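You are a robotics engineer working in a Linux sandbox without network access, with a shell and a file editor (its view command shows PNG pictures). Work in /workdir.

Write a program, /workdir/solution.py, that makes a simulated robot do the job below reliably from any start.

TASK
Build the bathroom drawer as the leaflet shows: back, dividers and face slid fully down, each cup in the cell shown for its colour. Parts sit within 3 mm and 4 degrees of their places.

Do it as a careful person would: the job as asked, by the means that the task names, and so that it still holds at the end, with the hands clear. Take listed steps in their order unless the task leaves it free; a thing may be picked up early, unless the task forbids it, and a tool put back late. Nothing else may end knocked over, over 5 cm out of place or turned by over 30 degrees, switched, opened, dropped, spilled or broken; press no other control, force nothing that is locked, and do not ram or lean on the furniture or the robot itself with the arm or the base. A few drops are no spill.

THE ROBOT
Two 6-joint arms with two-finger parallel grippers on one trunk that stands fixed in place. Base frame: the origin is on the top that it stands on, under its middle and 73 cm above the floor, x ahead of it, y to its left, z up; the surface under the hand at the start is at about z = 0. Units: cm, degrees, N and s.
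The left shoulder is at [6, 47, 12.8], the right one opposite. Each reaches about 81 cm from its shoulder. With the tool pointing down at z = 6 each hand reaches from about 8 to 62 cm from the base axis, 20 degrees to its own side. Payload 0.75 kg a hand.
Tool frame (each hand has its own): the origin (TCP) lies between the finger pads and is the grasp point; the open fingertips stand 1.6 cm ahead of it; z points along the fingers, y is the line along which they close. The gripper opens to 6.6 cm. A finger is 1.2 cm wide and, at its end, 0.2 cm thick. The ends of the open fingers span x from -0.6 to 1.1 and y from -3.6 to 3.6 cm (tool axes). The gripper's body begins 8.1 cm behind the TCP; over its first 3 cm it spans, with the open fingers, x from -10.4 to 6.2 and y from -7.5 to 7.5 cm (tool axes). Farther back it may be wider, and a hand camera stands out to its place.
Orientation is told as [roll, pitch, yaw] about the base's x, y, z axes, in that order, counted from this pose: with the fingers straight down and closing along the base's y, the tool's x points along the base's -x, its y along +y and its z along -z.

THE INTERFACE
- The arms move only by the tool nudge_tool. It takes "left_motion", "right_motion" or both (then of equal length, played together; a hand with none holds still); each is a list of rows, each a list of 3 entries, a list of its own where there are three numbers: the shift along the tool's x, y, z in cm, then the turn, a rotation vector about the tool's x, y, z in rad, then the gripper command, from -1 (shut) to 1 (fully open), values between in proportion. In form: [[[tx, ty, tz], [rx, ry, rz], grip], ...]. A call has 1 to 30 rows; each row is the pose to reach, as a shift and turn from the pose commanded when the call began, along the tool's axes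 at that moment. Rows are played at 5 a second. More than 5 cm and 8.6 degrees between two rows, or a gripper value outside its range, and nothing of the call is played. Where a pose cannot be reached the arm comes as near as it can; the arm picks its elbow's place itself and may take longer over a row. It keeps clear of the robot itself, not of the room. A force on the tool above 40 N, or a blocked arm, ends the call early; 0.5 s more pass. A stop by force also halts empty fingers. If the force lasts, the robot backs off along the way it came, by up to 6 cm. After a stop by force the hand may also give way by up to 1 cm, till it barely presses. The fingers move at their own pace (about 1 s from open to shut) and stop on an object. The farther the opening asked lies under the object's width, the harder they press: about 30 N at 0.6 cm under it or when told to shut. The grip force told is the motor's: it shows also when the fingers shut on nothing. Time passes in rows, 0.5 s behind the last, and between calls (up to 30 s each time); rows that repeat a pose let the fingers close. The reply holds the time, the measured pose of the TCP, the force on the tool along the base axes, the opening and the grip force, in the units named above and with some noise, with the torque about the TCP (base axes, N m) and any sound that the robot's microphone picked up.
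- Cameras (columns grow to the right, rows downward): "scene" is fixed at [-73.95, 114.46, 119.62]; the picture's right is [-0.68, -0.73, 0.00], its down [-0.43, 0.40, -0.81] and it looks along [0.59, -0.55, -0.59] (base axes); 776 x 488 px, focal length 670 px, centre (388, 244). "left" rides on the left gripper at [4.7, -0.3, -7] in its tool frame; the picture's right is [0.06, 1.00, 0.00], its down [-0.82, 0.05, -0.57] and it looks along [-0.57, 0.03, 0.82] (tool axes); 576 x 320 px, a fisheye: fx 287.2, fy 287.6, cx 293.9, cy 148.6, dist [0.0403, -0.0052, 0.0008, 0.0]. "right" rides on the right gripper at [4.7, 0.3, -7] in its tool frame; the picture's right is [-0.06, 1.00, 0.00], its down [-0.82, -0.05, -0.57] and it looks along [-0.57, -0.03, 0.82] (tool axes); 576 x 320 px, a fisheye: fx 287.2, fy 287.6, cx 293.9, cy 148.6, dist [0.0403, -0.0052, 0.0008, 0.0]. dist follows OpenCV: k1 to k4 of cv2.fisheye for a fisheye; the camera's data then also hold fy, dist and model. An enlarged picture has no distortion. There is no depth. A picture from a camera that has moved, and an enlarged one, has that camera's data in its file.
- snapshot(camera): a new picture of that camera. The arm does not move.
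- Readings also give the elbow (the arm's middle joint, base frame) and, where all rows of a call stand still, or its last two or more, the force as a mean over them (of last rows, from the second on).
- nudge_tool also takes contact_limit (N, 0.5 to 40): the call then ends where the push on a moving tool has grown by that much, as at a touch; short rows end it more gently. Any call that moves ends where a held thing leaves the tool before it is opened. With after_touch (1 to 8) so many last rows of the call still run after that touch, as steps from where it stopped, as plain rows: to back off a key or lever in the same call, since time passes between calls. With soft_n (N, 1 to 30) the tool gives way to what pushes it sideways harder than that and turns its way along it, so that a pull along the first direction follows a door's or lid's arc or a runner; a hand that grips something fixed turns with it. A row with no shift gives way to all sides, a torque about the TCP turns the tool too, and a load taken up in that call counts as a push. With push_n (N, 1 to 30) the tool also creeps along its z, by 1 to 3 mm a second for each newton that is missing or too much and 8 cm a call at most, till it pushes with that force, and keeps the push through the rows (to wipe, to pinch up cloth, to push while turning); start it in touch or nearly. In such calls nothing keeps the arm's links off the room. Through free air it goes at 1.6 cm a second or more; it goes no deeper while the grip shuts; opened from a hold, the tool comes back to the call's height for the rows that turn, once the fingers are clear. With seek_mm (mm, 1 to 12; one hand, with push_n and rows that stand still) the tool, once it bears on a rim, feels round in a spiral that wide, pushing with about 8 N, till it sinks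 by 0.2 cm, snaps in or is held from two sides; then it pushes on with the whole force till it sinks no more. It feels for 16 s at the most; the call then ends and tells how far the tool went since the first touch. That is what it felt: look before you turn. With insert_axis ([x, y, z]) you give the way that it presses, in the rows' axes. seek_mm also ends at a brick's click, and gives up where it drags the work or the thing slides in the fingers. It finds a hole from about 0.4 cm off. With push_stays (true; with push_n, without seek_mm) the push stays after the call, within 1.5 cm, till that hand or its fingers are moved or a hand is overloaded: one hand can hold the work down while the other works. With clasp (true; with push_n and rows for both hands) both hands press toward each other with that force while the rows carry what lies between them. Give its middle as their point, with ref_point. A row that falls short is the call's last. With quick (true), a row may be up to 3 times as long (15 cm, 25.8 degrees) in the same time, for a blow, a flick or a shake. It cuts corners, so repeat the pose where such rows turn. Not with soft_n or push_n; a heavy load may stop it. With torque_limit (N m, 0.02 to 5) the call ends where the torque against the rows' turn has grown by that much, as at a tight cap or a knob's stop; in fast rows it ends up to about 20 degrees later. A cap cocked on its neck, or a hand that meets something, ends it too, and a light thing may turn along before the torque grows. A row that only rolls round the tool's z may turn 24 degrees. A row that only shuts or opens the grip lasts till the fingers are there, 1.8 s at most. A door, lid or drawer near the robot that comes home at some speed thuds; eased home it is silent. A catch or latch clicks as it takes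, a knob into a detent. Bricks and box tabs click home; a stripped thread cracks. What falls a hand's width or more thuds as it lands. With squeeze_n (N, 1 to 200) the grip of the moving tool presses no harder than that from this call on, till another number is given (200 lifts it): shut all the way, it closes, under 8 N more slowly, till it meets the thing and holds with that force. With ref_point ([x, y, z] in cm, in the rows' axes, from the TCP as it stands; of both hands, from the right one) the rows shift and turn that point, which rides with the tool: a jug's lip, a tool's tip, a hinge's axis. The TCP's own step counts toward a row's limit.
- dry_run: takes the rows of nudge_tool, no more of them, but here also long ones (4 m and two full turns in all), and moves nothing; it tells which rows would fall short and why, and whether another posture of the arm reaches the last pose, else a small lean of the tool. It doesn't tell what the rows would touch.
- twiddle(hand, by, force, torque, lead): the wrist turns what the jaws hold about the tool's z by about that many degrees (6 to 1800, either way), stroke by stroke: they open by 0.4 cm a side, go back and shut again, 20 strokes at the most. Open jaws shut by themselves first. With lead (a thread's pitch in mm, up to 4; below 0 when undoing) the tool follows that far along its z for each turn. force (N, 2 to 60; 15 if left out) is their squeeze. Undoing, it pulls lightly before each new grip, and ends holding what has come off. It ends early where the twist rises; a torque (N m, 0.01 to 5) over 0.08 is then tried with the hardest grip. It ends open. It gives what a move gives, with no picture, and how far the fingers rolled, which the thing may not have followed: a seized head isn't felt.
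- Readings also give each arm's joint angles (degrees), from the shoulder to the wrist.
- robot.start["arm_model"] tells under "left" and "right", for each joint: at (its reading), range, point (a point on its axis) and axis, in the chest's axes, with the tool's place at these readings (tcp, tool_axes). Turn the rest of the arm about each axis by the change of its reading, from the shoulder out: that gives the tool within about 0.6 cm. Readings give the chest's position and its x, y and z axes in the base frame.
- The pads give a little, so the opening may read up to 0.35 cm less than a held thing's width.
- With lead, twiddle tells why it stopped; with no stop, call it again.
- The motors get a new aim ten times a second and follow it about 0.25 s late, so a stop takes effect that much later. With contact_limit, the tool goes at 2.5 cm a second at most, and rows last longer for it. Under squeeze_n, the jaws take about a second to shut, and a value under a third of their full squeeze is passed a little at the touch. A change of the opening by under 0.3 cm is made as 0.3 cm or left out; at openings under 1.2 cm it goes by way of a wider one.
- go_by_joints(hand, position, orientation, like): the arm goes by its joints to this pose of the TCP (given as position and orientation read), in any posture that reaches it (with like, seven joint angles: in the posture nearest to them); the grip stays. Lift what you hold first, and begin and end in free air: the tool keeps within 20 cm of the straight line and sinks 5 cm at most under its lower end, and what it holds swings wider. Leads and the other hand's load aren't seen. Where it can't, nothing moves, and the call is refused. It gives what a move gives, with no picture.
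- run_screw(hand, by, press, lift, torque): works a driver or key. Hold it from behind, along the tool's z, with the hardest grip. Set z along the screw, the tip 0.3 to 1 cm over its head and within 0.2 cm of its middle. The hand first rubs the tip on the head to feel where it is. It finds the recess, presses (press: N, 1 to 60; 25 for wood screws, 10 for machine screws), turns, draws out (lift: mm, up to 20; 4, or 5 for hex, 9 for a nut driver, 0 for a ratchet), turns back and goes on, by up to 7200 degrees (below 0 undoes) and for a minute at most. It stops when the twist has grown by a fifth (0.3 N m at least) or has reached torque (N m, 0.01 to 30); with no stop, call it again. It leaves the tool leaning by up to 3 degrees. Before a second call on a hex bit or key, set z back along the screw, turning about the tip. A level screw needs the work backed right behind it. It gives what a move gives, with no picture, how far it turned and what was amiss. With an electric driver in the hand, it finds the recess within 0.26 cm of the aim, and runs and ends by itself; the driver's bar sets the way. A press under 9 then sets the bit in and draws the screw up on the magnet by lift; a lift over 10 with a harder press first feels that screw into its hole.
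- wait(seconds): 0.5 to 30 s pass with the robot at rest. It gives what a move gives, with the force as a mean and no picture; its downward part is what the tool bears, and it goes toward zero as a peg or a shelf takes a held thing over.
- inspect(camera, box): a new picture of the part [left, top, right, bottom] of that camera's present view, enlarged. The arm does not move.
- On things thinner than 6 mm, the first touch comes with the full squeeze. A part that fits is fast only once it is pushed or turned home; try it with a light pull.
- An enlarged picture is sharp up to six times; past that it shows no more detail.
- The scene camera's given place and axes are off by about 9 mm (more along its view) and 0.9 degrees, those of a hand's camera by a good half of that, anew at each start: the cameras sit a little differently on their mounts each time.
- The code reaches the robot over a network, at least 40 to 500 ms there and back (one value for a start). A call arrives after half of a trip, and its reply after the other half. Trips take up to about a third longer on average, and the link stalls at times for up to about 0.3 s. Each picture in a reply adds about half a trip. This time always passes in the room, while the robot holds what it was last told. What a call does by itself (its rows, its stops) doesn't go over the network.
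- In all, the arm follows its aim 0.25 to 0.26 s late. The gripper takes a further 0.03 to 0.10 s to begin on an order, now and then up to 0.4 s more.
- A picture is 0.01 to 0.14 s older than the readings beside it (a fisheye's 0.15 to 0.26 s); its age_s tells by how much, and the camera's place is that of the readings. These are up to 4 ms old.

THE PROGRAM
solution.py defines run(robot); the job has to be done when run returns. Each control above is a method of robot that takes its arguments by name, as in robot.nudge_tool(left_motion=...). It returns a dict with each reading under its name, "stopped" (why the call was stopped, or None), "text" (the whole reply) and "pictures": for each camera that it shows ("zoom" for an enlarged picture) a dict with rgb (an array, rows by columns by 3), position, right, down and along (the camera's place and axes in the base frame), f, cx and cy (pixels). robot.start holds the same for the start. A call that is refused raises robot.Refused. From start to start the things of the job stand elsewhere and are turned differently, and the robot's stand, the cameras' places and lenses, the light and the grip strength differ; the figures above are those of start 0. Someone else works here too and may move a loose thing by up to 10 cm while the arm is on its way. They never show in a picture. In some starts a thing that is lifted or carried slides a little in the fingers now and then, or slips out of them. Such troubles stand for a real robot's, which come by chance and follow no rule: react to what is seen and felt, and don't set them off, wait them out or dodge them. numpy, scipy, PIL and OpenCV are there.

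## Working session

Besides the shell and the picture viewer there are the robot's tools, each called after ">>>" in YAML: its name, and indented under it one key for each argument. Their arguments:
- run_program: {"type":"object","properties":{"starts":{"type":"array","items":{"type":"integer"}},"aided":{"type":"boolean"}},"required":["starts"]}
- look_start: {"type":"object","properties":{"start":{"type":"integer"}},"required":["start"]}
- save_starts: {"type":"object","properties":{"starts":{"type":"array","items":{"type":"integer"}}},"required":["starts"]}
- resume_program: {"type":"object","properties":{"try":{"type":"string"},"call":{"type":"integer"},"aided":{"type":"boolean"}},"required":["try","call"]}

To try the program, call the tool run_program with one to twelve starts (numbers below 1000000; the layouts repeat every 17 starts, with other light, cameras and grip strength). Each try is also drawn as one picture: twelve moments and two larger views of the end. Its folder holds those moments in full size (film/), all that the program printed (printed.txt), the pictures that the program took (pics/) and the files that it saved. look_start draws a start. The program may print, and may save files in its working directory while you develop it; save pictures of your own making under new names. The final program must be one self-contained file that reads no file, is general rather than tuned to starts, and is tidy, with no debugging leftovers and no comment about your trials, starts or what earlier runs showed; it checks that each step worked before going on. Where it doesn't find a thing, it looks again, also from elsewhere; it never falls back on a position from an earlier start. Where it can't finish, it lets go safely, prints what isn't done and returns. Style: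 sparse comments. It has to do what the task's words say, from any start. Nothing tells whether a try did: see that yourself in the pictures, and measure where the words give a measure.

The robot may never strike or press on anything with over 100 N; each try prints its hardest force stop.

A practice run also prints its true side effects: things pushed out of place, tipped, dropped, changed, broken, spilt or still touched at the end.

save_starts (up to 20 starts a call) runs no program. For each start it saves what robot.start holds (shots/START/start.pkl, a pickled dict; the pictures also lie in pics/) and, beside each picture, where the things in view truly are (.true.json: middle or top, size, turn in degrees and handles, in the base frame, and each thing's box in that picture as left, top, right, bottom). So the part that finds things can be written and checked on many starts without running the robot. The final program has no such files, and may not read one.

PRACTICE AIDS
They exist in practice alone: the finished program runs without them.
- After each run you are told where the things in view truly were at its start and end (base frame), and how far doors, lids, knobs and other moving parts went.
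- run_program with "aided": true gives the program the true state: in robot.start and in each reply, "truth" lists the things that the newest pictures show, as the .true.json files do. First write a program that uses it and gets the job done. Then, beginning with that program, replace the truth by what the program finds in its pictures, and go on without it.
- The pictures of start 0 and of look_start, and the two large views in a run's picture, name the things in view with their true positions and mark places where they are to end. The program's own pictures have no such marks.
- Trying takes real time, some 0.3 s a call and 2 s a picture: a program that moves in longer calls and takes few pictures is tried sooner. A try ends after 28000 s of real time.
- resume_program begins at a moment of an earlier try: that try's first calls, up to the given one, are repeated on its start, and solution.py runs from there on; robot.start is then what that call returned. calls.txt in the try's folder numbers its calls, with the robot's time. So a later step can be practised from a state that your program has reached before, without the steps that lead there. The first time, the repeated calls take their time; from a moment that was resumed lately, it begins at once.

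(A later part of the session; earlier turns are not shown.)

View /workdir/view/m.png

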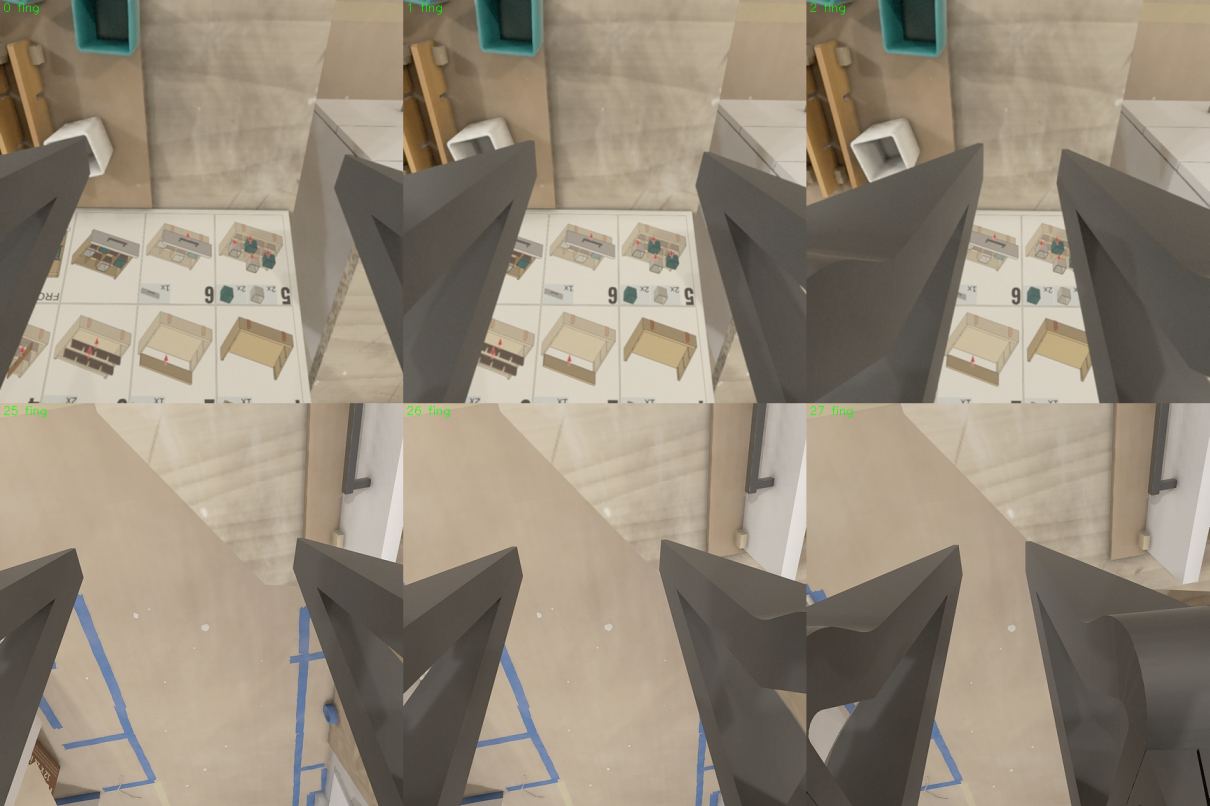

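```bash
cd /workdir && ls -la . src exp runs && cat src/a_geom.py
```

```text
.:
total 60
drwxr-xr-x  9 agent agent 4096 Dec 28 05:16 .
drwxr-xr-x 22 root  root  4096 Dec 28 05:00 ..
-rw-r--r--  1 agent agent 1294 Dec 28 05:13 dev.py
drwxr-xr-x  2 agent agent 4096 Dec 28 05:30 exp
-rw-r--r--  1 agent agent  791 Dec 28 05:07 mont.py
drwxr-xr-x  2 agent agent 4096 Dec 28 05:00 pics
drwxr-xr-x 13 agent agent 4096 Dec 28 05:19 runs
drwxr-xr-x 19 agent agent 4096 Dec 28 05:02 shots
-rw-r--r--  1 agent agent 9079 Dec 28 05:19 solution.py
drwxr-xr-x  2 agent agent 4096 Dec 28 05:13 src
drwxr-xr-x  3 agent agent 4096 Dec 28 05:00 start0
drwxr-xr-x  2 agent agent 4096 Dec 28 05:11 view

exp:
total 240
drwxr-xr-x 2 agent agent   4096 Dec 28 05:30 .
drwxr-xr-x 9 agent agent   4096 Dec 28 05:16 ..
-rw-r--r-- 1 agent agent   3011 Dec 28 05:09 base0.py
-rw-r--r-- 1 agent agent   1143 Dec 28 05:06 e1.py
-rw-r--r-- 1 agent agent   1092 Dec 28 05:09 e2.py
-rw-r--r-- 1 agent agent   1357 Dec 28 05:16 e3.py
-rw-r--r-- 1 agent agent   1364 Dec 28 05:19 e4.py
-rw-r--r-- 1 agent agent   7914 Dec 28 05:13 fit1.pkl
-rw-r--r-- 1 agent agent   1620 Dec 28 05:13 fit1.py
-rw-r--r-- 1 agent agent   6999 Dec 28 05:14 fit2.pkl
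-rw-r--r-- 1 agent agent   3312 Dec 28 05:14 fit2.py
-rw-r--r-- 1 agent agent   2253 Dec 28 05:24 fit3.py
-rw-r--r-- 1 agent agent 104349 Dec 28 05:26 fit3_2.pkl
-rw-r--r-- 1 agent agent  69553 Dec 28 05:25 fit3_7.pkl
-rw-r--r-- 1 agent agent   3085 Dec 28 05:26 fit4.py
-rw-r--r-- 1 agent agent   1363 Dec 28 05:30 fit5.py
-rw-r--r-- 1 agent agent   2918 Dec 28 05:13 par.py

runs:
total 52
drwxr-xr-x 13 agent agent 4096 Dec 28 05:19 .
drwxr-xr-x  9 agent agent 4096 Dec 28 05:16 ..
drwxr-xr-x  4 agent agent 4096 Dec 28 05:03 002_start14
drwxr-xr-x  4 agent agent 4096 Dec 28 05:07 003_start11
drwxr-xr-x  4 agent agent 4096 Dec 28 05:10 004_start11
drwxr-xr-x  4 agent agent 4096 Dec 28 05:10 004_start28
drwxr-xr-x  4 agent agent 4096 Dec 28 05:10 004_start45
drwxr-xr-x  4 agent agent 4096 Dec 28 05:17 005_start5
drwxr-xr-x  4 agent agent 4096 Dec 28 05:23 006_start14
drwxr-xr-x  4 agent agent 4096 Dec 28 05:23 006_start19
drwxr-xr-x  4 agent agent 4096 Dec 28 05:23 006_start2
drwxr-xr-x  4 agent agent 4096 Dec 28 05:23 006_start7
drwxr-xr-x  4 agent agent 4096 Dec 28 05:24 006_start8

src:
total 32
drwxr-xr-x 2 agent agent  4096 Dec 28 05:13 .
drwxr-xr-x 9 agent agent  4096 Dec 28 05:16 ..
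-rw-r--r-- 1 agent agent  4704 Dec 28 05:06 a_geom.py
-rw-r--r-- 1 agent agent 13213 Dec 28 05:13 b_vision.py
import itertools
import math

import cv2
import numpy as np
from scipy.spatial.transform import Rotation

# ---------------------------------------------------------------- geometry

EX, EY, EZ = np.eye(3)
DOWN = np.diag([-1.0, 1.0, -1.0])
rad, deg = np.radians, np.degrees


def unit(v):
    v = np.asarray(v, float)
    return v / (np.linalg.norm(v) + 1e-12)


def rot(v):
    return cv2.Rodrigues(np.asarray(v, float).reshape(3, 1))[0]


def rotvec(R):
    return Rotation.from_matrix(R).as_rotvec()


def rx(a):
    c, s = math.cos(rad(a)), math.sin(rad(a))
    return np.array([[1, 0, 0], [0, c, -s], [0, s, c]])


def ry(a):
    c, s = math.cos(rad(a)), math.sin(rad(a))
    return np.array([[c, 0, s], [0, 1, 0], [-s, 0, c]])


def rz(a):
    c, s = math.cos(rad(a)), math.sin(rad(a))
    return np.array([[c, -s, 0], [s, c, 0], [0, 0, 1]])


def pose(p=(0, 0, 0), R=None):
    T = np.eye(4)
    T[:3, 3] = p
    if R is not None:
        T[:3, :3] = R
    return T


def inv(T):
    R = T[:3, :3].T
    return pose(-R @ T[:3, 3], R)


def apply(T, P):
    return np.asarray(P, float) @ T[:3, :3].T + T[:3, 3]


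def shifted(T, d):
    return pose(T[:3, 3] + d, T[:3, :3])


def gap(A, B):
    """Distance in cm and angle in degrees between two poses."""
    c = (np.trace(A[:3, :3].T @ B[:3, :3]) - 1) / 2
    return float(np.linalg.norm(A[:3, 3] - B[:3, 3])), math.degrees(math.acos(max(-1, min(1, c))))


def blend(A, B, t):
    R = A[:3, :3] @ rot(t * rotvec(A[:3, :3].T @ B[:3, :3]))
    return pose(A[:3, 3] + t * (B[:3, 3] - A[:3, 3]), R)


def yaw_of(T):
    return math.degrees(math.atan2(T[1, 0], T[0, 0]))


def tilt_of(T):
    return math.degrees(math.acos(max(-1, min(1, T[2, 2]))))


def wrap(a, period=360):
    return (a + period / 2) % period - period / 2


def axes_zy(z, y):
    z = unit(z)
    y = unit(y - z * np.dot(y, z))
    return np.column_stack([np.cross(y, z), y, z])


def tool_pose(position, orientation):
    r, p, y = orientation
    return pose(position, rz(y) @ ry(p) @ rx(r) @ DOWN)


def tool_angles(T):
    return Rotation.from_matrix(T[:3, :3] @ DOWN).as_euler("xyz", degrees=True)


class Chain:
    """Kinematics of one arm; joints as read, without the dummy third one."""

    def __init__(self, model, chest):
        keep = [0, 1, 3, 4, 5, 6]
        points = np.array(model["point"], float)
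        self.limits = np.array(model["range"], float)[keep]
        self.shoulder = points[1] + np.asarray(chest, float)
        self.sign = float(np.sign(model["axis"][0][2]))
        self.upper = np.linalg.norm(points[3] - points[1])
        self.fore = np.linalg.norm(points[5] - points[3])
        self.hand = np.linalg.norm(np.array(model["tcp"]) - points[5])
        d = rz(-self.sign * model["at"][0]) @ (points[3] - points[1])
        self.crank = math.degrees(math.atan2(d[0], d[2])) - model["at"][1]

    def links(self, q):
        s = self.sign
        R1 = rz(s * q[0])
        elbow = self.shoulder + R1 @ ry(q[1] + self.crank)[:, 2] * self.upper
        R3 = R1 @ ry(q[1] + q[2])
        wrist = elbow + R3[:, 2] * self.fore
        R = R3 @ rz(s * q[3]) @ ry(q[4]) @ rz(s * q[5])
        return elbow, wrist, pose(wrist + R[:, 2] * self.hand, R)

    def fk(self, q):
        return self.links(q)[2]

    def solve(self, T, margin=3.0):
        s = self.sign
        d = T[:3, 3] - T[:3, 2] * self.hand - self.shoulder
        r, dist = math.hypot(d[0], d[1]), np.linalg.norm(d)
        c = (dist ** 2 - self.upper ** 2 - self.fore ** 2) / (2 * self.upper * self.fore)
        if abs(c) >= math.cos(rad(4 * margin)):
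            return []
        bend = math.acos(c)
        lift = math.atan2(r, d[2]) - math.atan2(self.fore * math.sin(bend), self.upper + self.fore * c)
        q1 = math.degrees(math.atan2(d[1], d[0]))
        q2 = math.degrees(lift) - self.crank
        q3 = math.degrees(bend) + self.crank
        W = (rz(q1) @ ry(q2 + q3)).T @ T[:3, :3]
        q5 = math.degrees(math.acos(max(-1, min(1, W[2, 2]))))
        q4 = math.degrees(math.atan2(W[1, 2], W[0, 2]))
        q6 = math.degrees(math.atan2(W[2, 1], -W[2, 0]))
        found = [np.array([s * q1, q2, q3, s * q4, q5, s * q6]),
                 np.array([s * q1, q2, q3, s * wrap(q4 + 180), -q5, s * wrap(q6 + 180)])]
        return [q for q in found if self.room(q) >= margin]

    def room(self, q):
        return float(min((q - self.limits[:, 0]).min(), (self.limits[:, 1] - q).min()))

    def ik(self, T, near=None, margin=3.0):
        found = self.solve(T, margin)
        if near is None:
            found = [q for q in found if q[4] > 0]
            return found[0] if found else None
        return min(found, key=lambda q: np.abs(q - near).max(), default=None)
```

```bash
cd /workdir && cat src/b_vision.py && cat dev.py
```

```text
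# ---------------------------------------------------------------- edge models and pictures

class Body:
    """A rigid thing: boxes that hide what lies behind them, and edges to look for."""

    def __init__(self, boxes, edges, spacing=0.5):
        self.boxes = np.array(boxes, float).reshape(-1, 2, 3)
        self.edges = np.array(edges, float).reshape(-1, 2, 3)
        points, along, index = [], [], []
        for k, (a, b) in enumerate(self.edges):
            length = np.linalg.norm(b - a)
            n = max(1, int(round(length / (spacing if length > 3 else 0.3))))
            points.append(a + np.outer((np.arange(n) + 0.5) / n, b - a))
            along.append(np.tile((b - a) / length, (n, 1)))
            index.append(np.full(n, k))
        self.points, self.along, self.index = np.vstack(points), np.vstack(along), np.concatenate(index)
        self.low, self.high = self.boxes[:, 0].min(0), self.boxes[:, 1].max(0)
        self.middle = (self.low + self.high) / 2
        self.corners = np.array(list(itertools.product(*zip(self.low, self.high))))


def box_edges(low, high):
    corners = list(itertools.product(*zip(low, high)))
    return [(a, b) for a, b in itertools.combinations(corners, 2)
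            if sum(u != v for u, v in zip(a, b)) == 1]


def hidden_by(boxes, T, points, eye, shrink=0.03):
    Ti = inv(T)
    P, E = apply(Ti, points), apply(Ti, eye)
    d = P - E
    d = np.where(np.abs(d) < 1e-9, 1e-9, d)[:, None, :]
    t0, t1 = (boxes[None, :, 0] + shrink - E) / d, (boxes[None, :, 1] - shrink - E) / d
    near, far = np.minimum(t0, t1).max(2), np.maximum(t0, t1).min(2)
    return ((near < far) & (near < 1) & (far > 0)).any(1)


class View:
    """An undistorted picture with its camera's pose as read."""

    def __init__(self, picture):
        self.rgb = np.ascontiguousarray(picture["rgb"], np.uint8)
        self.f, self.c = float(picture["f"]), np.array([picture["cx"], picture["cy"]], float) - 0.5
        u, _, vt = np.linalg.svd(np.column_stack([picture["right"], picture["down"], picture["along"]]))
        self.read = pose(picture["position"], u @ vt)
        self.T = self.read.copy()
        self.size = np.array(self.rgb.shape[1::-1])
        self.blocked = np.zeros(self.rgb.shape[:2], bool)
        log = np.log(self.rgb.astype(np.float32) + 14)
        mix = np.array([[0.3, 0.5, 0.2], [1.1, -1.1, 0], [0.4, 0.4, -0.8]], np.float32)
        self.feature = cv2.GaussianBlur(log @ mix.T, (0, 0), 0.8)
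        self._maps = {}

    def pixels(self, C):
        return self.f * C[..., :2] / np.maximum(C[..., 2:], 1e-3) + self.c

    def project(self, P):
        return self.pixels(apply(inv(self.T), P))

    def rays(self, uv):
        d = (np.asarray(uv, float) - self.c) / self.f
        d = np.concatenate([d, np.ones(d.shape[:-1] + (1,))], -1) @ self.T[:3, :3].T
        return d / np.linalg.norm(d, axis=-1, keepdims=True)

    def on_level(self, uv, z):
        d = self.rays(uv)
        return self.T[:3, 3] + d * ((z - self.T[2, 3]) / np.minimum(d[..., 2:], -1e-3))

    def shows(self, uv, border=3):
        ok = ((uv > border) & (uv < self.size - 1 - border)).all(-1)
        ij = np.where(ok[..., None], uv, 0).astype(int)
        return ok & ~self.blocked[ij[..., 1], ij[..., 0]]

    def colours(self, uv, image=None):
        uv = np.asarray(uv, np.float32).reshape(-1, 1, 2)
        image = self.rgb if image is None else image
        return cv2.remap(image, uv, None, cv2.INTER_LINEAR, borderMode=cv2.BORDER_REPLICATE)[:, 0]

    def edge_maps(self, blur):
        """Edge strength by direction, saturated and spread over about `blur` pixels."""
        if blur not in self._maps:
            smooth = cv2.GaussianBlur(self.feature, (0, 0), 0.7)
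            gx, gy = (cv2.Sobel(smooth, cv2.CV_32F, a, 1 - a, scale=1 / 8) for a in (1, 0))
            xx, yy, xy = (gx * gx).sum(2), (gy * gy).sum(2), (gx * gy).sum(2)
            strength = np.sqrt(xx + yy)
            strength = strength ** 2 / (strength ** 2 + 0.03 ** 2)
            strength[self.blocked] = 0
            angle = 0.5 * np.arctan2(2 * xy, xx - yy)
            kernel = cv2.getStructuringElement(cv2.MORPH_ELLIPSE, (2 * int(blur) + 1,) * 2)
            maps = []
            for k in range(12):
                m = strength * np.exp(-(wrap(deg(angle) - 15 * k, 180) / 14) ** 2).astype(np.float32)
                m = cv2.dilate(cv2.GaussianBlur(m, (0, 0), 1.0), kernel)
                maps.append(cv2.GaussianBlur(m, (0, 0), 0.6 * blur))
            self._maps[blur] = np.array(maps)
        return self._maps[blur]

    def edge_scores(self, P, D, poses, blur):
        """Edge support of sample points for each of many poses in the camera's frame."""
        maps, poses = self.edge_maps(blur), np.asarray(poses, np.float32)
        P, D, scores = P.astype(np.float32), D.astype(np.float32), []
        for part in np.array_split(poses, max(1, len(poses) * len(P) // 200000)):
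            Rt = part[:, :3, :3].transpose(0, 2, 1)
            C, A = P @ Rt + part[:, None, :3, 3], D @ Rt
            uv = self.pixels(C)
            t = A[..., :2] * C[..., 2:] - C[..., :2] * A[..., 2:]
            bins = np.rint(np.arctan2(t[..., 0], -t[..., 1]) * (12 / np.pi)).astype(int) % 12
            ok = ((uv >= 0) & (uv < self.size - 1)).all(-1) & (C[..., 2] > 1)
            ij = np.where(ok[..., None], uv + 0.5, 0).astype(int)
            scores.append((maps[bins, ij[..., 1], ij[..., 0]] * ok).mean(1))
        return np.concatenate(scores)

    def nearest_edges(self, uv, normal, reach):
        """Offsets along the normals to the most plausible edges, and their weights."""
        n = int(reach) + 2
        steps = np.arange(-n, n + 1, dtype=np.float32)
        tangent = normal[:, ::-1] * [-1, 1]
        profile = 0
        for side in (-2.0, 0.0, 2.0):
            grid = (uv + side * tangent)[:, None] + steps[None, :, None] * normal[:, None]
            profile = profile + cv2.remap(self.feature, grid.astype(np.float32), None, cv2.INTER_LINEAR,
                                          borderMode=cv2.BORDER_REPLICATE) / 3
        g = np.linalg.norm(profile[:, 2:] - profile[:, :-2], axis=2) / 2
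        left, mid, right = g[:, :-2], g[:, 1:-1], g[:, 2:]
        offset = steps[2:-2] + 0.5 * (left - right) / np.minimum(left - 2 * mid + right, -1e-9)
        merit = mid ** 2 / (mid ** 2 + 0.03 ** 2) * ((mid >= left) & (mid > right) & (mid > 0.011))
        best = np.argmax(merit * np.exp(-np.minimum(np.abs(offset) / (0.8 * reach), 9) ** 2), 1)
        rows = np.arange(len(uv))
        weight = merit[rows, best]
        return np.where(weight > 0, offset[rows, best], 0), weight


class Thing:
    def __init__(self, body, T):
        self.body, self.T = body, T


def visible_samples(view, thing, others=()):
    P = apply(thing.T, thing.body.points)
    C = apply(inv(view.T), P)
    keep = np.flatnonzero((C[:, 2] > 2) & view.shows(view.pixels(C)))
    for other in [thing] + [o for o in others if o is not thing]:
        if len(keep):
            keep = keep[~hidden_by(other.body.boxes, other.T, P[keep], view.T[:3, 3])]
    return keep


def match_edges(view, thing, keep, reach):
    """Pixel residuals, weights, world points and the residuals' gradients by those points."""
    P = apply(thing.T, thing.body.points[keep])
    C = apply(inv(view.T), P)
    A = thing.body.along[keep] @ (view.T[:3, :3].T @ thing.T[:3, :3]).T
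    t = A[:, :2] * C[:, 2:] - C[:, :2] * A[:, 2:]
    length = np.linalg.norm(t, axis=1, keepdims=True) + 1e-9
    normal = t[:, ::-1] * [-1, 1] / length
    offset, weight = view.nearest_edges(view.pixels(C), normal, reach)
    weight = weight * np.clip(length[:, 0] / C[:, 2] / 0.4, 0, 1)
    G = np.column_stack([normal, -(normal * C[:, :2]).sum(1) / C[:, 2]]) * (view.f / C[:, 2:])
    return offset, weight, P, G @ view.T[:3, :3].T


class Free:
    """A pose that a fit may change, with how far it is thought to be off (cm, degrees)."""

    def __init__(self, owners, pivot, shift, turn, axes=None):
        self.owners = owners if isinstance(owners, list) else [owners]
        self.pivot = np.array(pivot, float)
        self.sigma = np.concatenate([np.broadcast_to(shift, 3), rad(np.broadcast_to(turn, 3))])
        self.axes = np.eye(3) if axes is None else axes
        self.moved = np.zeros(6)

    def motion(self, step):
        R = rot(self.axes @ step[3:])
        return pose(self.pivot + self.axes @ step[:3] - R @ self.pivot, R)

    def move(self, step):
        M = self.motion(step)
        for owner in self.owners:
            owner.T = M @ owner.T
        self.pivot = self.pivot + self.axes @ step[:3]
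        self.moved = self.moved + step


def refine(pairs, frees, others=(), reaches=(10, 6, 4, 2.5, 2.5)):
    """Fit the free poses to the edges of (view, thing) pairs; returns their covariance."""
    n = 6 * len(frees)
    prior = np.concatenate([1 / f.sigma ** 2 for f in frees])
    H = np.diag(prior)
    for reach in reaches:
        rows, offsets, weights = [np.zeros((0, n))], [np.zeros(0)], [np.zeros(0)]
        for view, thing in pairs:
            keep = visible_samples(view, thing, others)
            if len(keep) < 3:
                continue
            offset, weight, P, G = match_edges(view, thing, keep, reach)
            J = np.zeros((len(keep), n))
            for k, free in enumerate(frees):
                sign = any(o is thing for o in free.owners) - any(o is view for o in free.owners)
                J[:, 6 * k:6 * k + 6] = sign * np.hstack([G @ free.axes, np.cross(P - free.pivot, G) @ free.axes])
            crowd = np.bincount(thing.body.index[keep])[thing.body.index[keep]]
            rows.append(J), offsets.append(offset), weights.append(weight / np.sqrt(1 + crowd / 8))
        J, r, w = np.vstack(rows), np.concatenate(offsets), np.concatenate(weights)
        moved = np.concatenate([f.moved for f in frees])
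        step = np.zeros(n)
        for scale in (0.6 * reach, 0.35 * reach, 0.25 * reach, 0.25 * reach):
            k = w / (1 + ((r - J @ step) / scale) ** 2) ** 2 / max(0.7, 0.2 * reach) ** 2
            H = J.T @ (J * k[:, None]) + np.diag(prior)
            step = np.linalg.solve(H, J.T @ (k * r) - prior * moved)
        for k, free in enumerate(frees):
            free.move(step[6 * k:6 * k + 6])
    return np.linalg.inv(H)


def support(view, thing, others=()):
    """Share of the thing's visible edge samples that lie on an edge, and their number."""
    keep = visible_samples(view, thing, others)
    if len(keep) < 3:
        return 0.0, 0
    offset, weight, _, _ = match_edges(view, thing, keep, 2.5)
    return float(np.mean(np.sqrt(weight) * np.exp(-(offset / 1.3) ** 2))), len(keep)


def motions(free, steps):
    R = Rotation.from_rotvec(steps[:, 3:] @ free.axes.T).as_matrix()
    M = np.tile(np.eye(4), (len(steps), 1, 1))
    M[:, :3, :3], M[:, :3, 3] = R, free.pivot + steps[:, :3] @ free.axes.T - R @ free.pivot
    return M


def search(pairs, free, others=(), blur=5, count=4000, tries=4):
    """Find a pose that may be far off: score random guesses, improve the best, keep the one that fits."""
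    rng = np.random.default_rng(1)
    samples = []
    for view, thing in pairs:
        keep = visible_samples(view, thing, others)
        if len(keep) >= 3:
            samples.append((view, thing, keep))
    total = sum(len(keep) for _, _, keep in samples)
    if not total:
        return 0.0
    samples = [(v, t, keep[::1 + total // 220]) for v, t, keep in samples]

    def score(steps, spread):
        M, result = motions(free, steps), 0
        for view, thing, keep in samples:
            between = np.linalg.inv(M) if any(o is view for o in free.owners) else M
            result = result + len(keep) * view.edge_scores(
                thing.body.points[keep], thing.body.along[keep], inv(view.T) @ between @ thing.T, spread)
        return result / sum(len(s[2]) for s in samples) - 0.002 * ((steps / free.sigma) ** 2).sum(1)

    steps = rng.normal(size=(count, 6)) * free.sigma
    steps[0] = 0
    steps = steps[np.argsort(-score(steps, blur))[:12]]
    for width, spread in ((0.3, blur), (0.2, blur), (0.12, blur), (0.08, 2), (0.05, 2)):
        cloud = steps[:, None] + rng.normal(size=(len(steps), 50, 6)) * free.sigma * width
        cloud[:, 0] = steps
        scores = score(cloud.reshape(-1, 6), spread).reshape(len(steps), -1)
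        steps = cloud[np.arange(len(steps)), scores.argmax(1)]
    start = [o.T for o in free.owners], free.pivot, free.moved
    results = []
    for step in steps[np.argsort(-scores.max(1))[:tries]]:
        free.move(step)
        refine(pairs, [free], others, (7, 5, 3.5, 2.5))
        shares = np.array([support(v, t, others) for v, t in pairs])
        fit = shares[:, 0] @ shares[:, 1] / max(shares[:, 1].sum(), 0.7 * total)
        results.append((fit - 0.002 * ((free.moved / free.sigma) ** 2).sum(),
                        ([o.T for o in free.owners], free.pivot, free.moved)))
        restore(free, start)
    fit, best = max(results, key=lambda r: r[0])
    restore(free, best)
    return float(fit)


def restore(free, state):
    for owner, T in zip(free.owners, state[0]):
        owner.T = T
    free.pivot, free.moved = state[1:]
import pickle, json, glob, sys, time
import numpy as np, cv2
np.set_printoptions(precision=3,suppress=True,linewidth=170)
def load(*names):
    g={}
    for n in names: exec(compile(open(f'/workdir/src/{n}.py').read(),n,'exec'),g)
    return g
def montage(ims, cols, out, size=None):
    if size: ims=[cv2.resize(i,size,interpolation=cv2.INTER_AREA) for i in ims]
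    h=max(i.shape[0] for i in ims); w=max(i.shape[1] for i in ims)
    rows=(len(ims)+cols-1)//cols
    M=np.zeros((rows*h,cols*w,3),np.uint8)
    for k,i in enumerate(ims):
        M[k//cols*h:k//cols*h+i.shape[0],k%cols*w:k%cols*w+i.shape[1]]=i
    cv2.imwrite(out,M)
def overlay(g,view,things,others=(),label='',scale=1):
    im=np.ascontiguousarray(view.rgb[...,::-1])
    if scale!=1: im=cv2.resize(im,None,fx=scale,fy=scale,interpolation=cv2.INTER_CUBIC)
    for t in things:
        keep=g['visible_samples'](view,t,others)
        if len(keep)<3: continue
        off,w,P,G=g['match_edges'](view,t,keep,2.5)
        for uv,o,ww in zip(view.project(P),off,w):
            c=(0,255,0) if ww>0 and abs(o)<1.2 else (0,0,255)
            p=(uv+0.5)*scale-0.5
            cv2.circle(im,(int(round(p[0]*4)),int(round(p[1]*4))),4,c,-1,cv2.LINE_AA,2)
    cv2.putText(im,label,(4,16),0,0.55,(255,255,0),1,cv2.LINE_AA)
    return im
```

```bash
cd /workdir && cat exp/par.py && cat exp/base0.py && cat exp/e4.py
```

```text
PAR=dict(W=13.0,D=20.7,H=7.0,wi=11.8,wo=12.48,wl=12.3,fw=1.2,fl=0.6,g1=6.95,g2=13.0,g3=19.2,gw=0.34,gb=0.49,ch=0.2,
  kx=8.0,kw=0.9,kd=0.6,kh=5.0,
  LL=12.25,LH=4.5,LT=0.3,lp=6.05,sw=0.34,sd=2.25,sc=0.2,SL=8.7,sp=3.025,ssd=2.25,BH=6.4,BT=0.45,
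  FW=14.0,FH=9.5,FT=1.5,fc=0.0,hx=5.5,hw=0.5,hz=4.75,hd=2.6,fs=0.65,fsh=5.8)
def models(g,p):
    Body,box_edges=g['Body'],g['box_edges']
    globals().update(p)
    E=[];B=[((-W,0,0),(W,D,fl)),((-wi,0,0),(wi,fw,H))]
    E+=[((-wi,0,H),(wi,0,H)),((-wi,fw,H),(wi,fw,H)),((-W,0,0),(W,0,0)),((-W,D,0),(W,D,0)),((-wi,D,fl),(wi,D,fl)),((-wi,fw,fl),(wi,fw,fl))]
    spans=[(0,g1-gw),(g1+gw,g2-gw),(g2+gw,g3-gb),(g3+gb,D)]
    for s in (-1,1):
        def bx(x0,x1,y0,y1,z0,z1): B.append(((min(s*x0,s*x1),y0,z0),(max(s*x0,s*x1),y1,z1)))
        def e(a,b): E.append(((s*a[0],a[1],a[2]),(s*b[0],b[1],b[2])))
        bx(wl,W,0,D,0,H-ch); bx(wo,W,0,D,0,H)
        e((W,0,H),(W,D,H)); e((W,0,0),(W,D,0)); e((W,0,0),(W,0,H)); e((W,D,0),(W,D,H)); e((wi,fw,fl),(wi,fw,H))
        e((wi,D,fl),(wi,D,H)); e((wi,0,H),(W,0,H)); e((wi,D,H),(W,D,H))
        for k,(a,b) in enumerate(spans):
            bx(wi,wl+.1,a,b,0,H-ch)
            a2=a+ch*(k>0); b2=b-ch*(k<3); bx(wi,wl,a2,b2,0,H)
            if k<3:
                e((wi,max(a2,fw),H),(wi,b2,H)); e((wl,a2,H),(wl,b2,H)); e((wi,b,fl),(wi,b,H-ch)); e((wi,max(a,fw),fl),(wi,b,fl))
            if k>0: e((wi,a,fl),(wi,a,H-ch))
        bx(kx-kw*.7,kx+kw*.7,-kd,0,0,kh)
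        e((kx-kw,-kd,0),(kx-kw,-kd,kh)); e((kx+kw,-kd,0),(kx+kw,-kd,kh)); e((kx-kw,-kd,0),(kx+kw,-kd,0))
    M={'shell':Body(B,E)}
    def plate(L,T,Hh,slots,up,depth):
        xs=[-L]+[v for c in slots for v in (c-sw,c+sw)]+[L]
        z0,z1=(0,Hh) if up else (Hh,0); zs=z1+(z0-z1)*depth/Hh; zc=z1+(z0-z1)*sc/Hh
        B=[((-L,-T,min(z0,zs)),(L,T,max(z0,zs)))]; E=[]
        for k in range(0,len(xs),2):
            B.append(((xs[k],-T,0),(xs[k+1],T,Hh)))
            for y in (-T,T):
                E.append(((xs[k]+sc*(k>0),y,z1),(xs[k+1]-sc*(k<len(xs)-2),y,z1)))
        for y in (-T,T):
            E+=[((-L,y,z0),(L,y,z0)),((-L,y,0),(-L,y,Hh)),((L,y,0),(L,y,Hh))]
            for c in slots: E+=[((c-sw,y,zc),(c-sw,y,zs)),((c+sw,y,zc),(c+sw,y,zs)),((c-sw,y,zs),(c+sw,y,zs))]
        for x in (-L,L):
            for z in (0,Hh): E.append(((x,-T,z),(x,T,z)))
        return Body(B,E)
    M['long']=plate(LL,LT,LH,[-lp,0,lp],True,sd); M['short']=plate(SL,LT,LH,[-sp,sp],False,ssd)
    M['back']=Body([((-LL,-BT,0),(LL,BT,BH))],box_edges((-LL,-BT,0),(LL,BT,BH)))
    f=((-FW,-FT,0),(FW,0,FH)); h=((-hx-hw*2,-FT-hd,hz-hw),(hx+hw*2,-FT-hd+2*hw,hz+hw))
    E=box_edges(*f)+box_edges(*h)
    for s in (-1,1): E+=[((s*kx-fs,0,0.6),(s*kx-fs,0,fsh)),((s*kx+fs,0,0.6),(s*kx+fs,0,fsh)),((s*kx-fs,0,fsh),(s*kx+fs,0,fsh))]
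    M['face']=Body([f,h],E)
    b=((-15,-39,0),(15,39,1.2)); M['board']=Body([b],[e for e in box_edges(*b) if e[0][2]>1 and e[1][2]>1],1.0)
    return M

import pickle
CAM={'left':pose([4.7,-0.3,-7],np.array([[0.06,1,0],[-0.82,0.05,-0.57],[-0.57,0.03,0.82]]).T),
     'right':pose([4.7,0.3,-7],np.array([[-0.06,1,0],[-0.82,-0.05,-0.57],[-0.57,-0.03,0.82]]).T)}
class X:
    def __init__(s,robot):
        s.r=robot; st=robot.start; s.last=st
        s.ch={h:Chain(st['arm_model'][h],st['chest position']) for h in ('left','right')}
        s.log=[]
        s.cmd={h:s.T(h) for h in s.ch}
        s.grip={h:1 for h in s.ch}
    def T(s,h): return tool_pose(s.last[h+'_position'],s.last[h+'_orientation'])
    def q(s,h): return np.array(s.last[h+'_joint angles'])[[0,1,3,4,5,6]]
    def go(s,h,T):
        q=s.ch[h].ik(T)
        if q is None: print('no ik',h,T[:3,3].round(1)); return False
        try:
            s.last=s.r.go_by_joints(hand=h,position=T[:3,3].tolist(),orientation=tool_angles(T).tolist(),like=np.insert(q,2,0).tolist())
        except s.r.Refused as e:
            print('refused',e); return False
        s.cmd[h]=T; return True
    def line(s,h,T,step=3,hold=1,grip=None,**kw):
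        if grip is not None: s.grip[h]=grip
        A=s.cmd[h]; d,a=gap(A,T); n=max(1,int(np.ceil(max(d/step,a/7))))
        rows=[]
        for i in list(range(1,n+1))+[n]*hold:
            D=inv(A)@blend(A,T,i/n); rows.append([D[:3,3].tolist(),rotvec(D[:3,:3]).tolist(),s.grip[h]])
        s.last=s.r.nudge_tool(**{h+'_motion':rows},**kw); s.cmd[h]=T
        if s.last['stopped']: print('stopped',s.last['stopped'])
    def view(s,h,eye,target,ydir,up=20):
        z=unit(np.array(target,float)-eye); R=axes_zy(z,np.array(ydir,float))@ry(34.8-up)
        return pose(np.array(eye)-R@CAM[h][:3,3],R)
    def pic(s,h,box,name):
        r=s.r.inspect(camera=h,box=[int(b) for b in box]); p=r['pictures']['zoom']
        s.log.append(dict(name=name,cam=h,box=box,pic=p,last={k:v for k,v in s.last.items() if k not in('pictures','text')},cmd=dict(s.cmd),truth=r.get('truth')))
        return p
    def save(s): pickle.dump(s.log,open('log.pkl','wb'))
    def look(s,h,eye,tg,name,half=60,wide=False,yd=None):
        eye=np.array(eye,float); best=None
        for a in range(0,360,15):
            for up in (15,22):
                T=s.view(h,eye,tg,rz(a)@EY+0.01*EZ,up); q=s.ch[h].ik(T,margin=5)
                if q is None or q[4]<20: continue
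                low=min(apply(T,[[x,y,z] for x in(-10.4,6.2) for y in (-7.5,7.5) for z in (-8.1,-15)]+[[0,3.6,1.6],[0,-3.6,1.6]])[:,2])
                if low<12: continue
                c=abs(q[3])+abs(q[5])*0.3 if yd is None else -np.dot(T[:3,1],yd)
                if best is None or c<best[0]: best=(c,T,up)
        if best is None: print('no view',name); return
        if s.go(h,best[1]):
            s.last=s.r.wait(seconds=0.5)
            if wide: s.pic(h,[0,0,576,320],name+'w')
            p=s.r.snapshot(camera=h)['pictures'][h] if False else None
            v=148.6-287*rad(best[2])
            for hf in np.atleast_1d(half):
                s.pic(h,[294-hf,max(0,v-min(hf,v)),294+hf,v+min(hf,v)],name)
def run(robot):
    x=X(robot); L,R='left','right'
    rng=np.random.default_rng(int(abs(robot.start['pictures']['scene']['position'][0])*100))
    park={L:pose([24,50,36],DOWN),R:pose([30,-50,32],DOWN)}
    x.go(L,park[L]); x.go(R,park[R])
    for h,sg in ((L,1),(R,-1)):
        n=0
        for gr in (1,0.3,-0.4):
            x.line(h,x.cmd[h],hold=6,grip=gr); x.pic(h,[144,40,444,240],'fing')
        x.line(h,x.cmd[h],hold=3,grip=1)
        while n<22:
            p=np.array([rng.uniform(14,42),sg*rng.uniform(-12,34),rng.uniform(19,34)])
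            a=rng.uniform(0,360); tl=rng.uniform(0,35) if rng.random()<0.7 else rng.uniform(35,75)
            Rm=rot(rad(tl)*(rz(a)@EX))@rz(rng.uniform(0,360))@DOWN
            T=pose(p,Rm); q=x.ch[h].ik(T,margin=8)
            if q is None or q[4]<20 or abs(q[3])>100: continue
            C=T@CAM[h]; d=(C[:3,:3]@rx(18))[:,2]
            if d[2]>-0.4: continue
            hit=C[:3,3]+d*(3-C[2,3])/d[2]
            if not(22<hit[0]<42 and -28<hit[1]<24): continue
            pts=apply(T,[[u,v,z] for u in(-10.4,6.2) for v in (-7.5,7.5) for z in (-8.1,-20)])
            if pts[:,2].min()<17 or ((pts[:,0]>44)&(pts[:,1]>5)).any(): continue
            if not x.go(h,T): continue
            x.last=robot.wait(seconds=0.5)
            x.pic(h,[294-165,0,294+165,110],'cal'); n+=1
        x.go(h,park[h])
    x.save()
```

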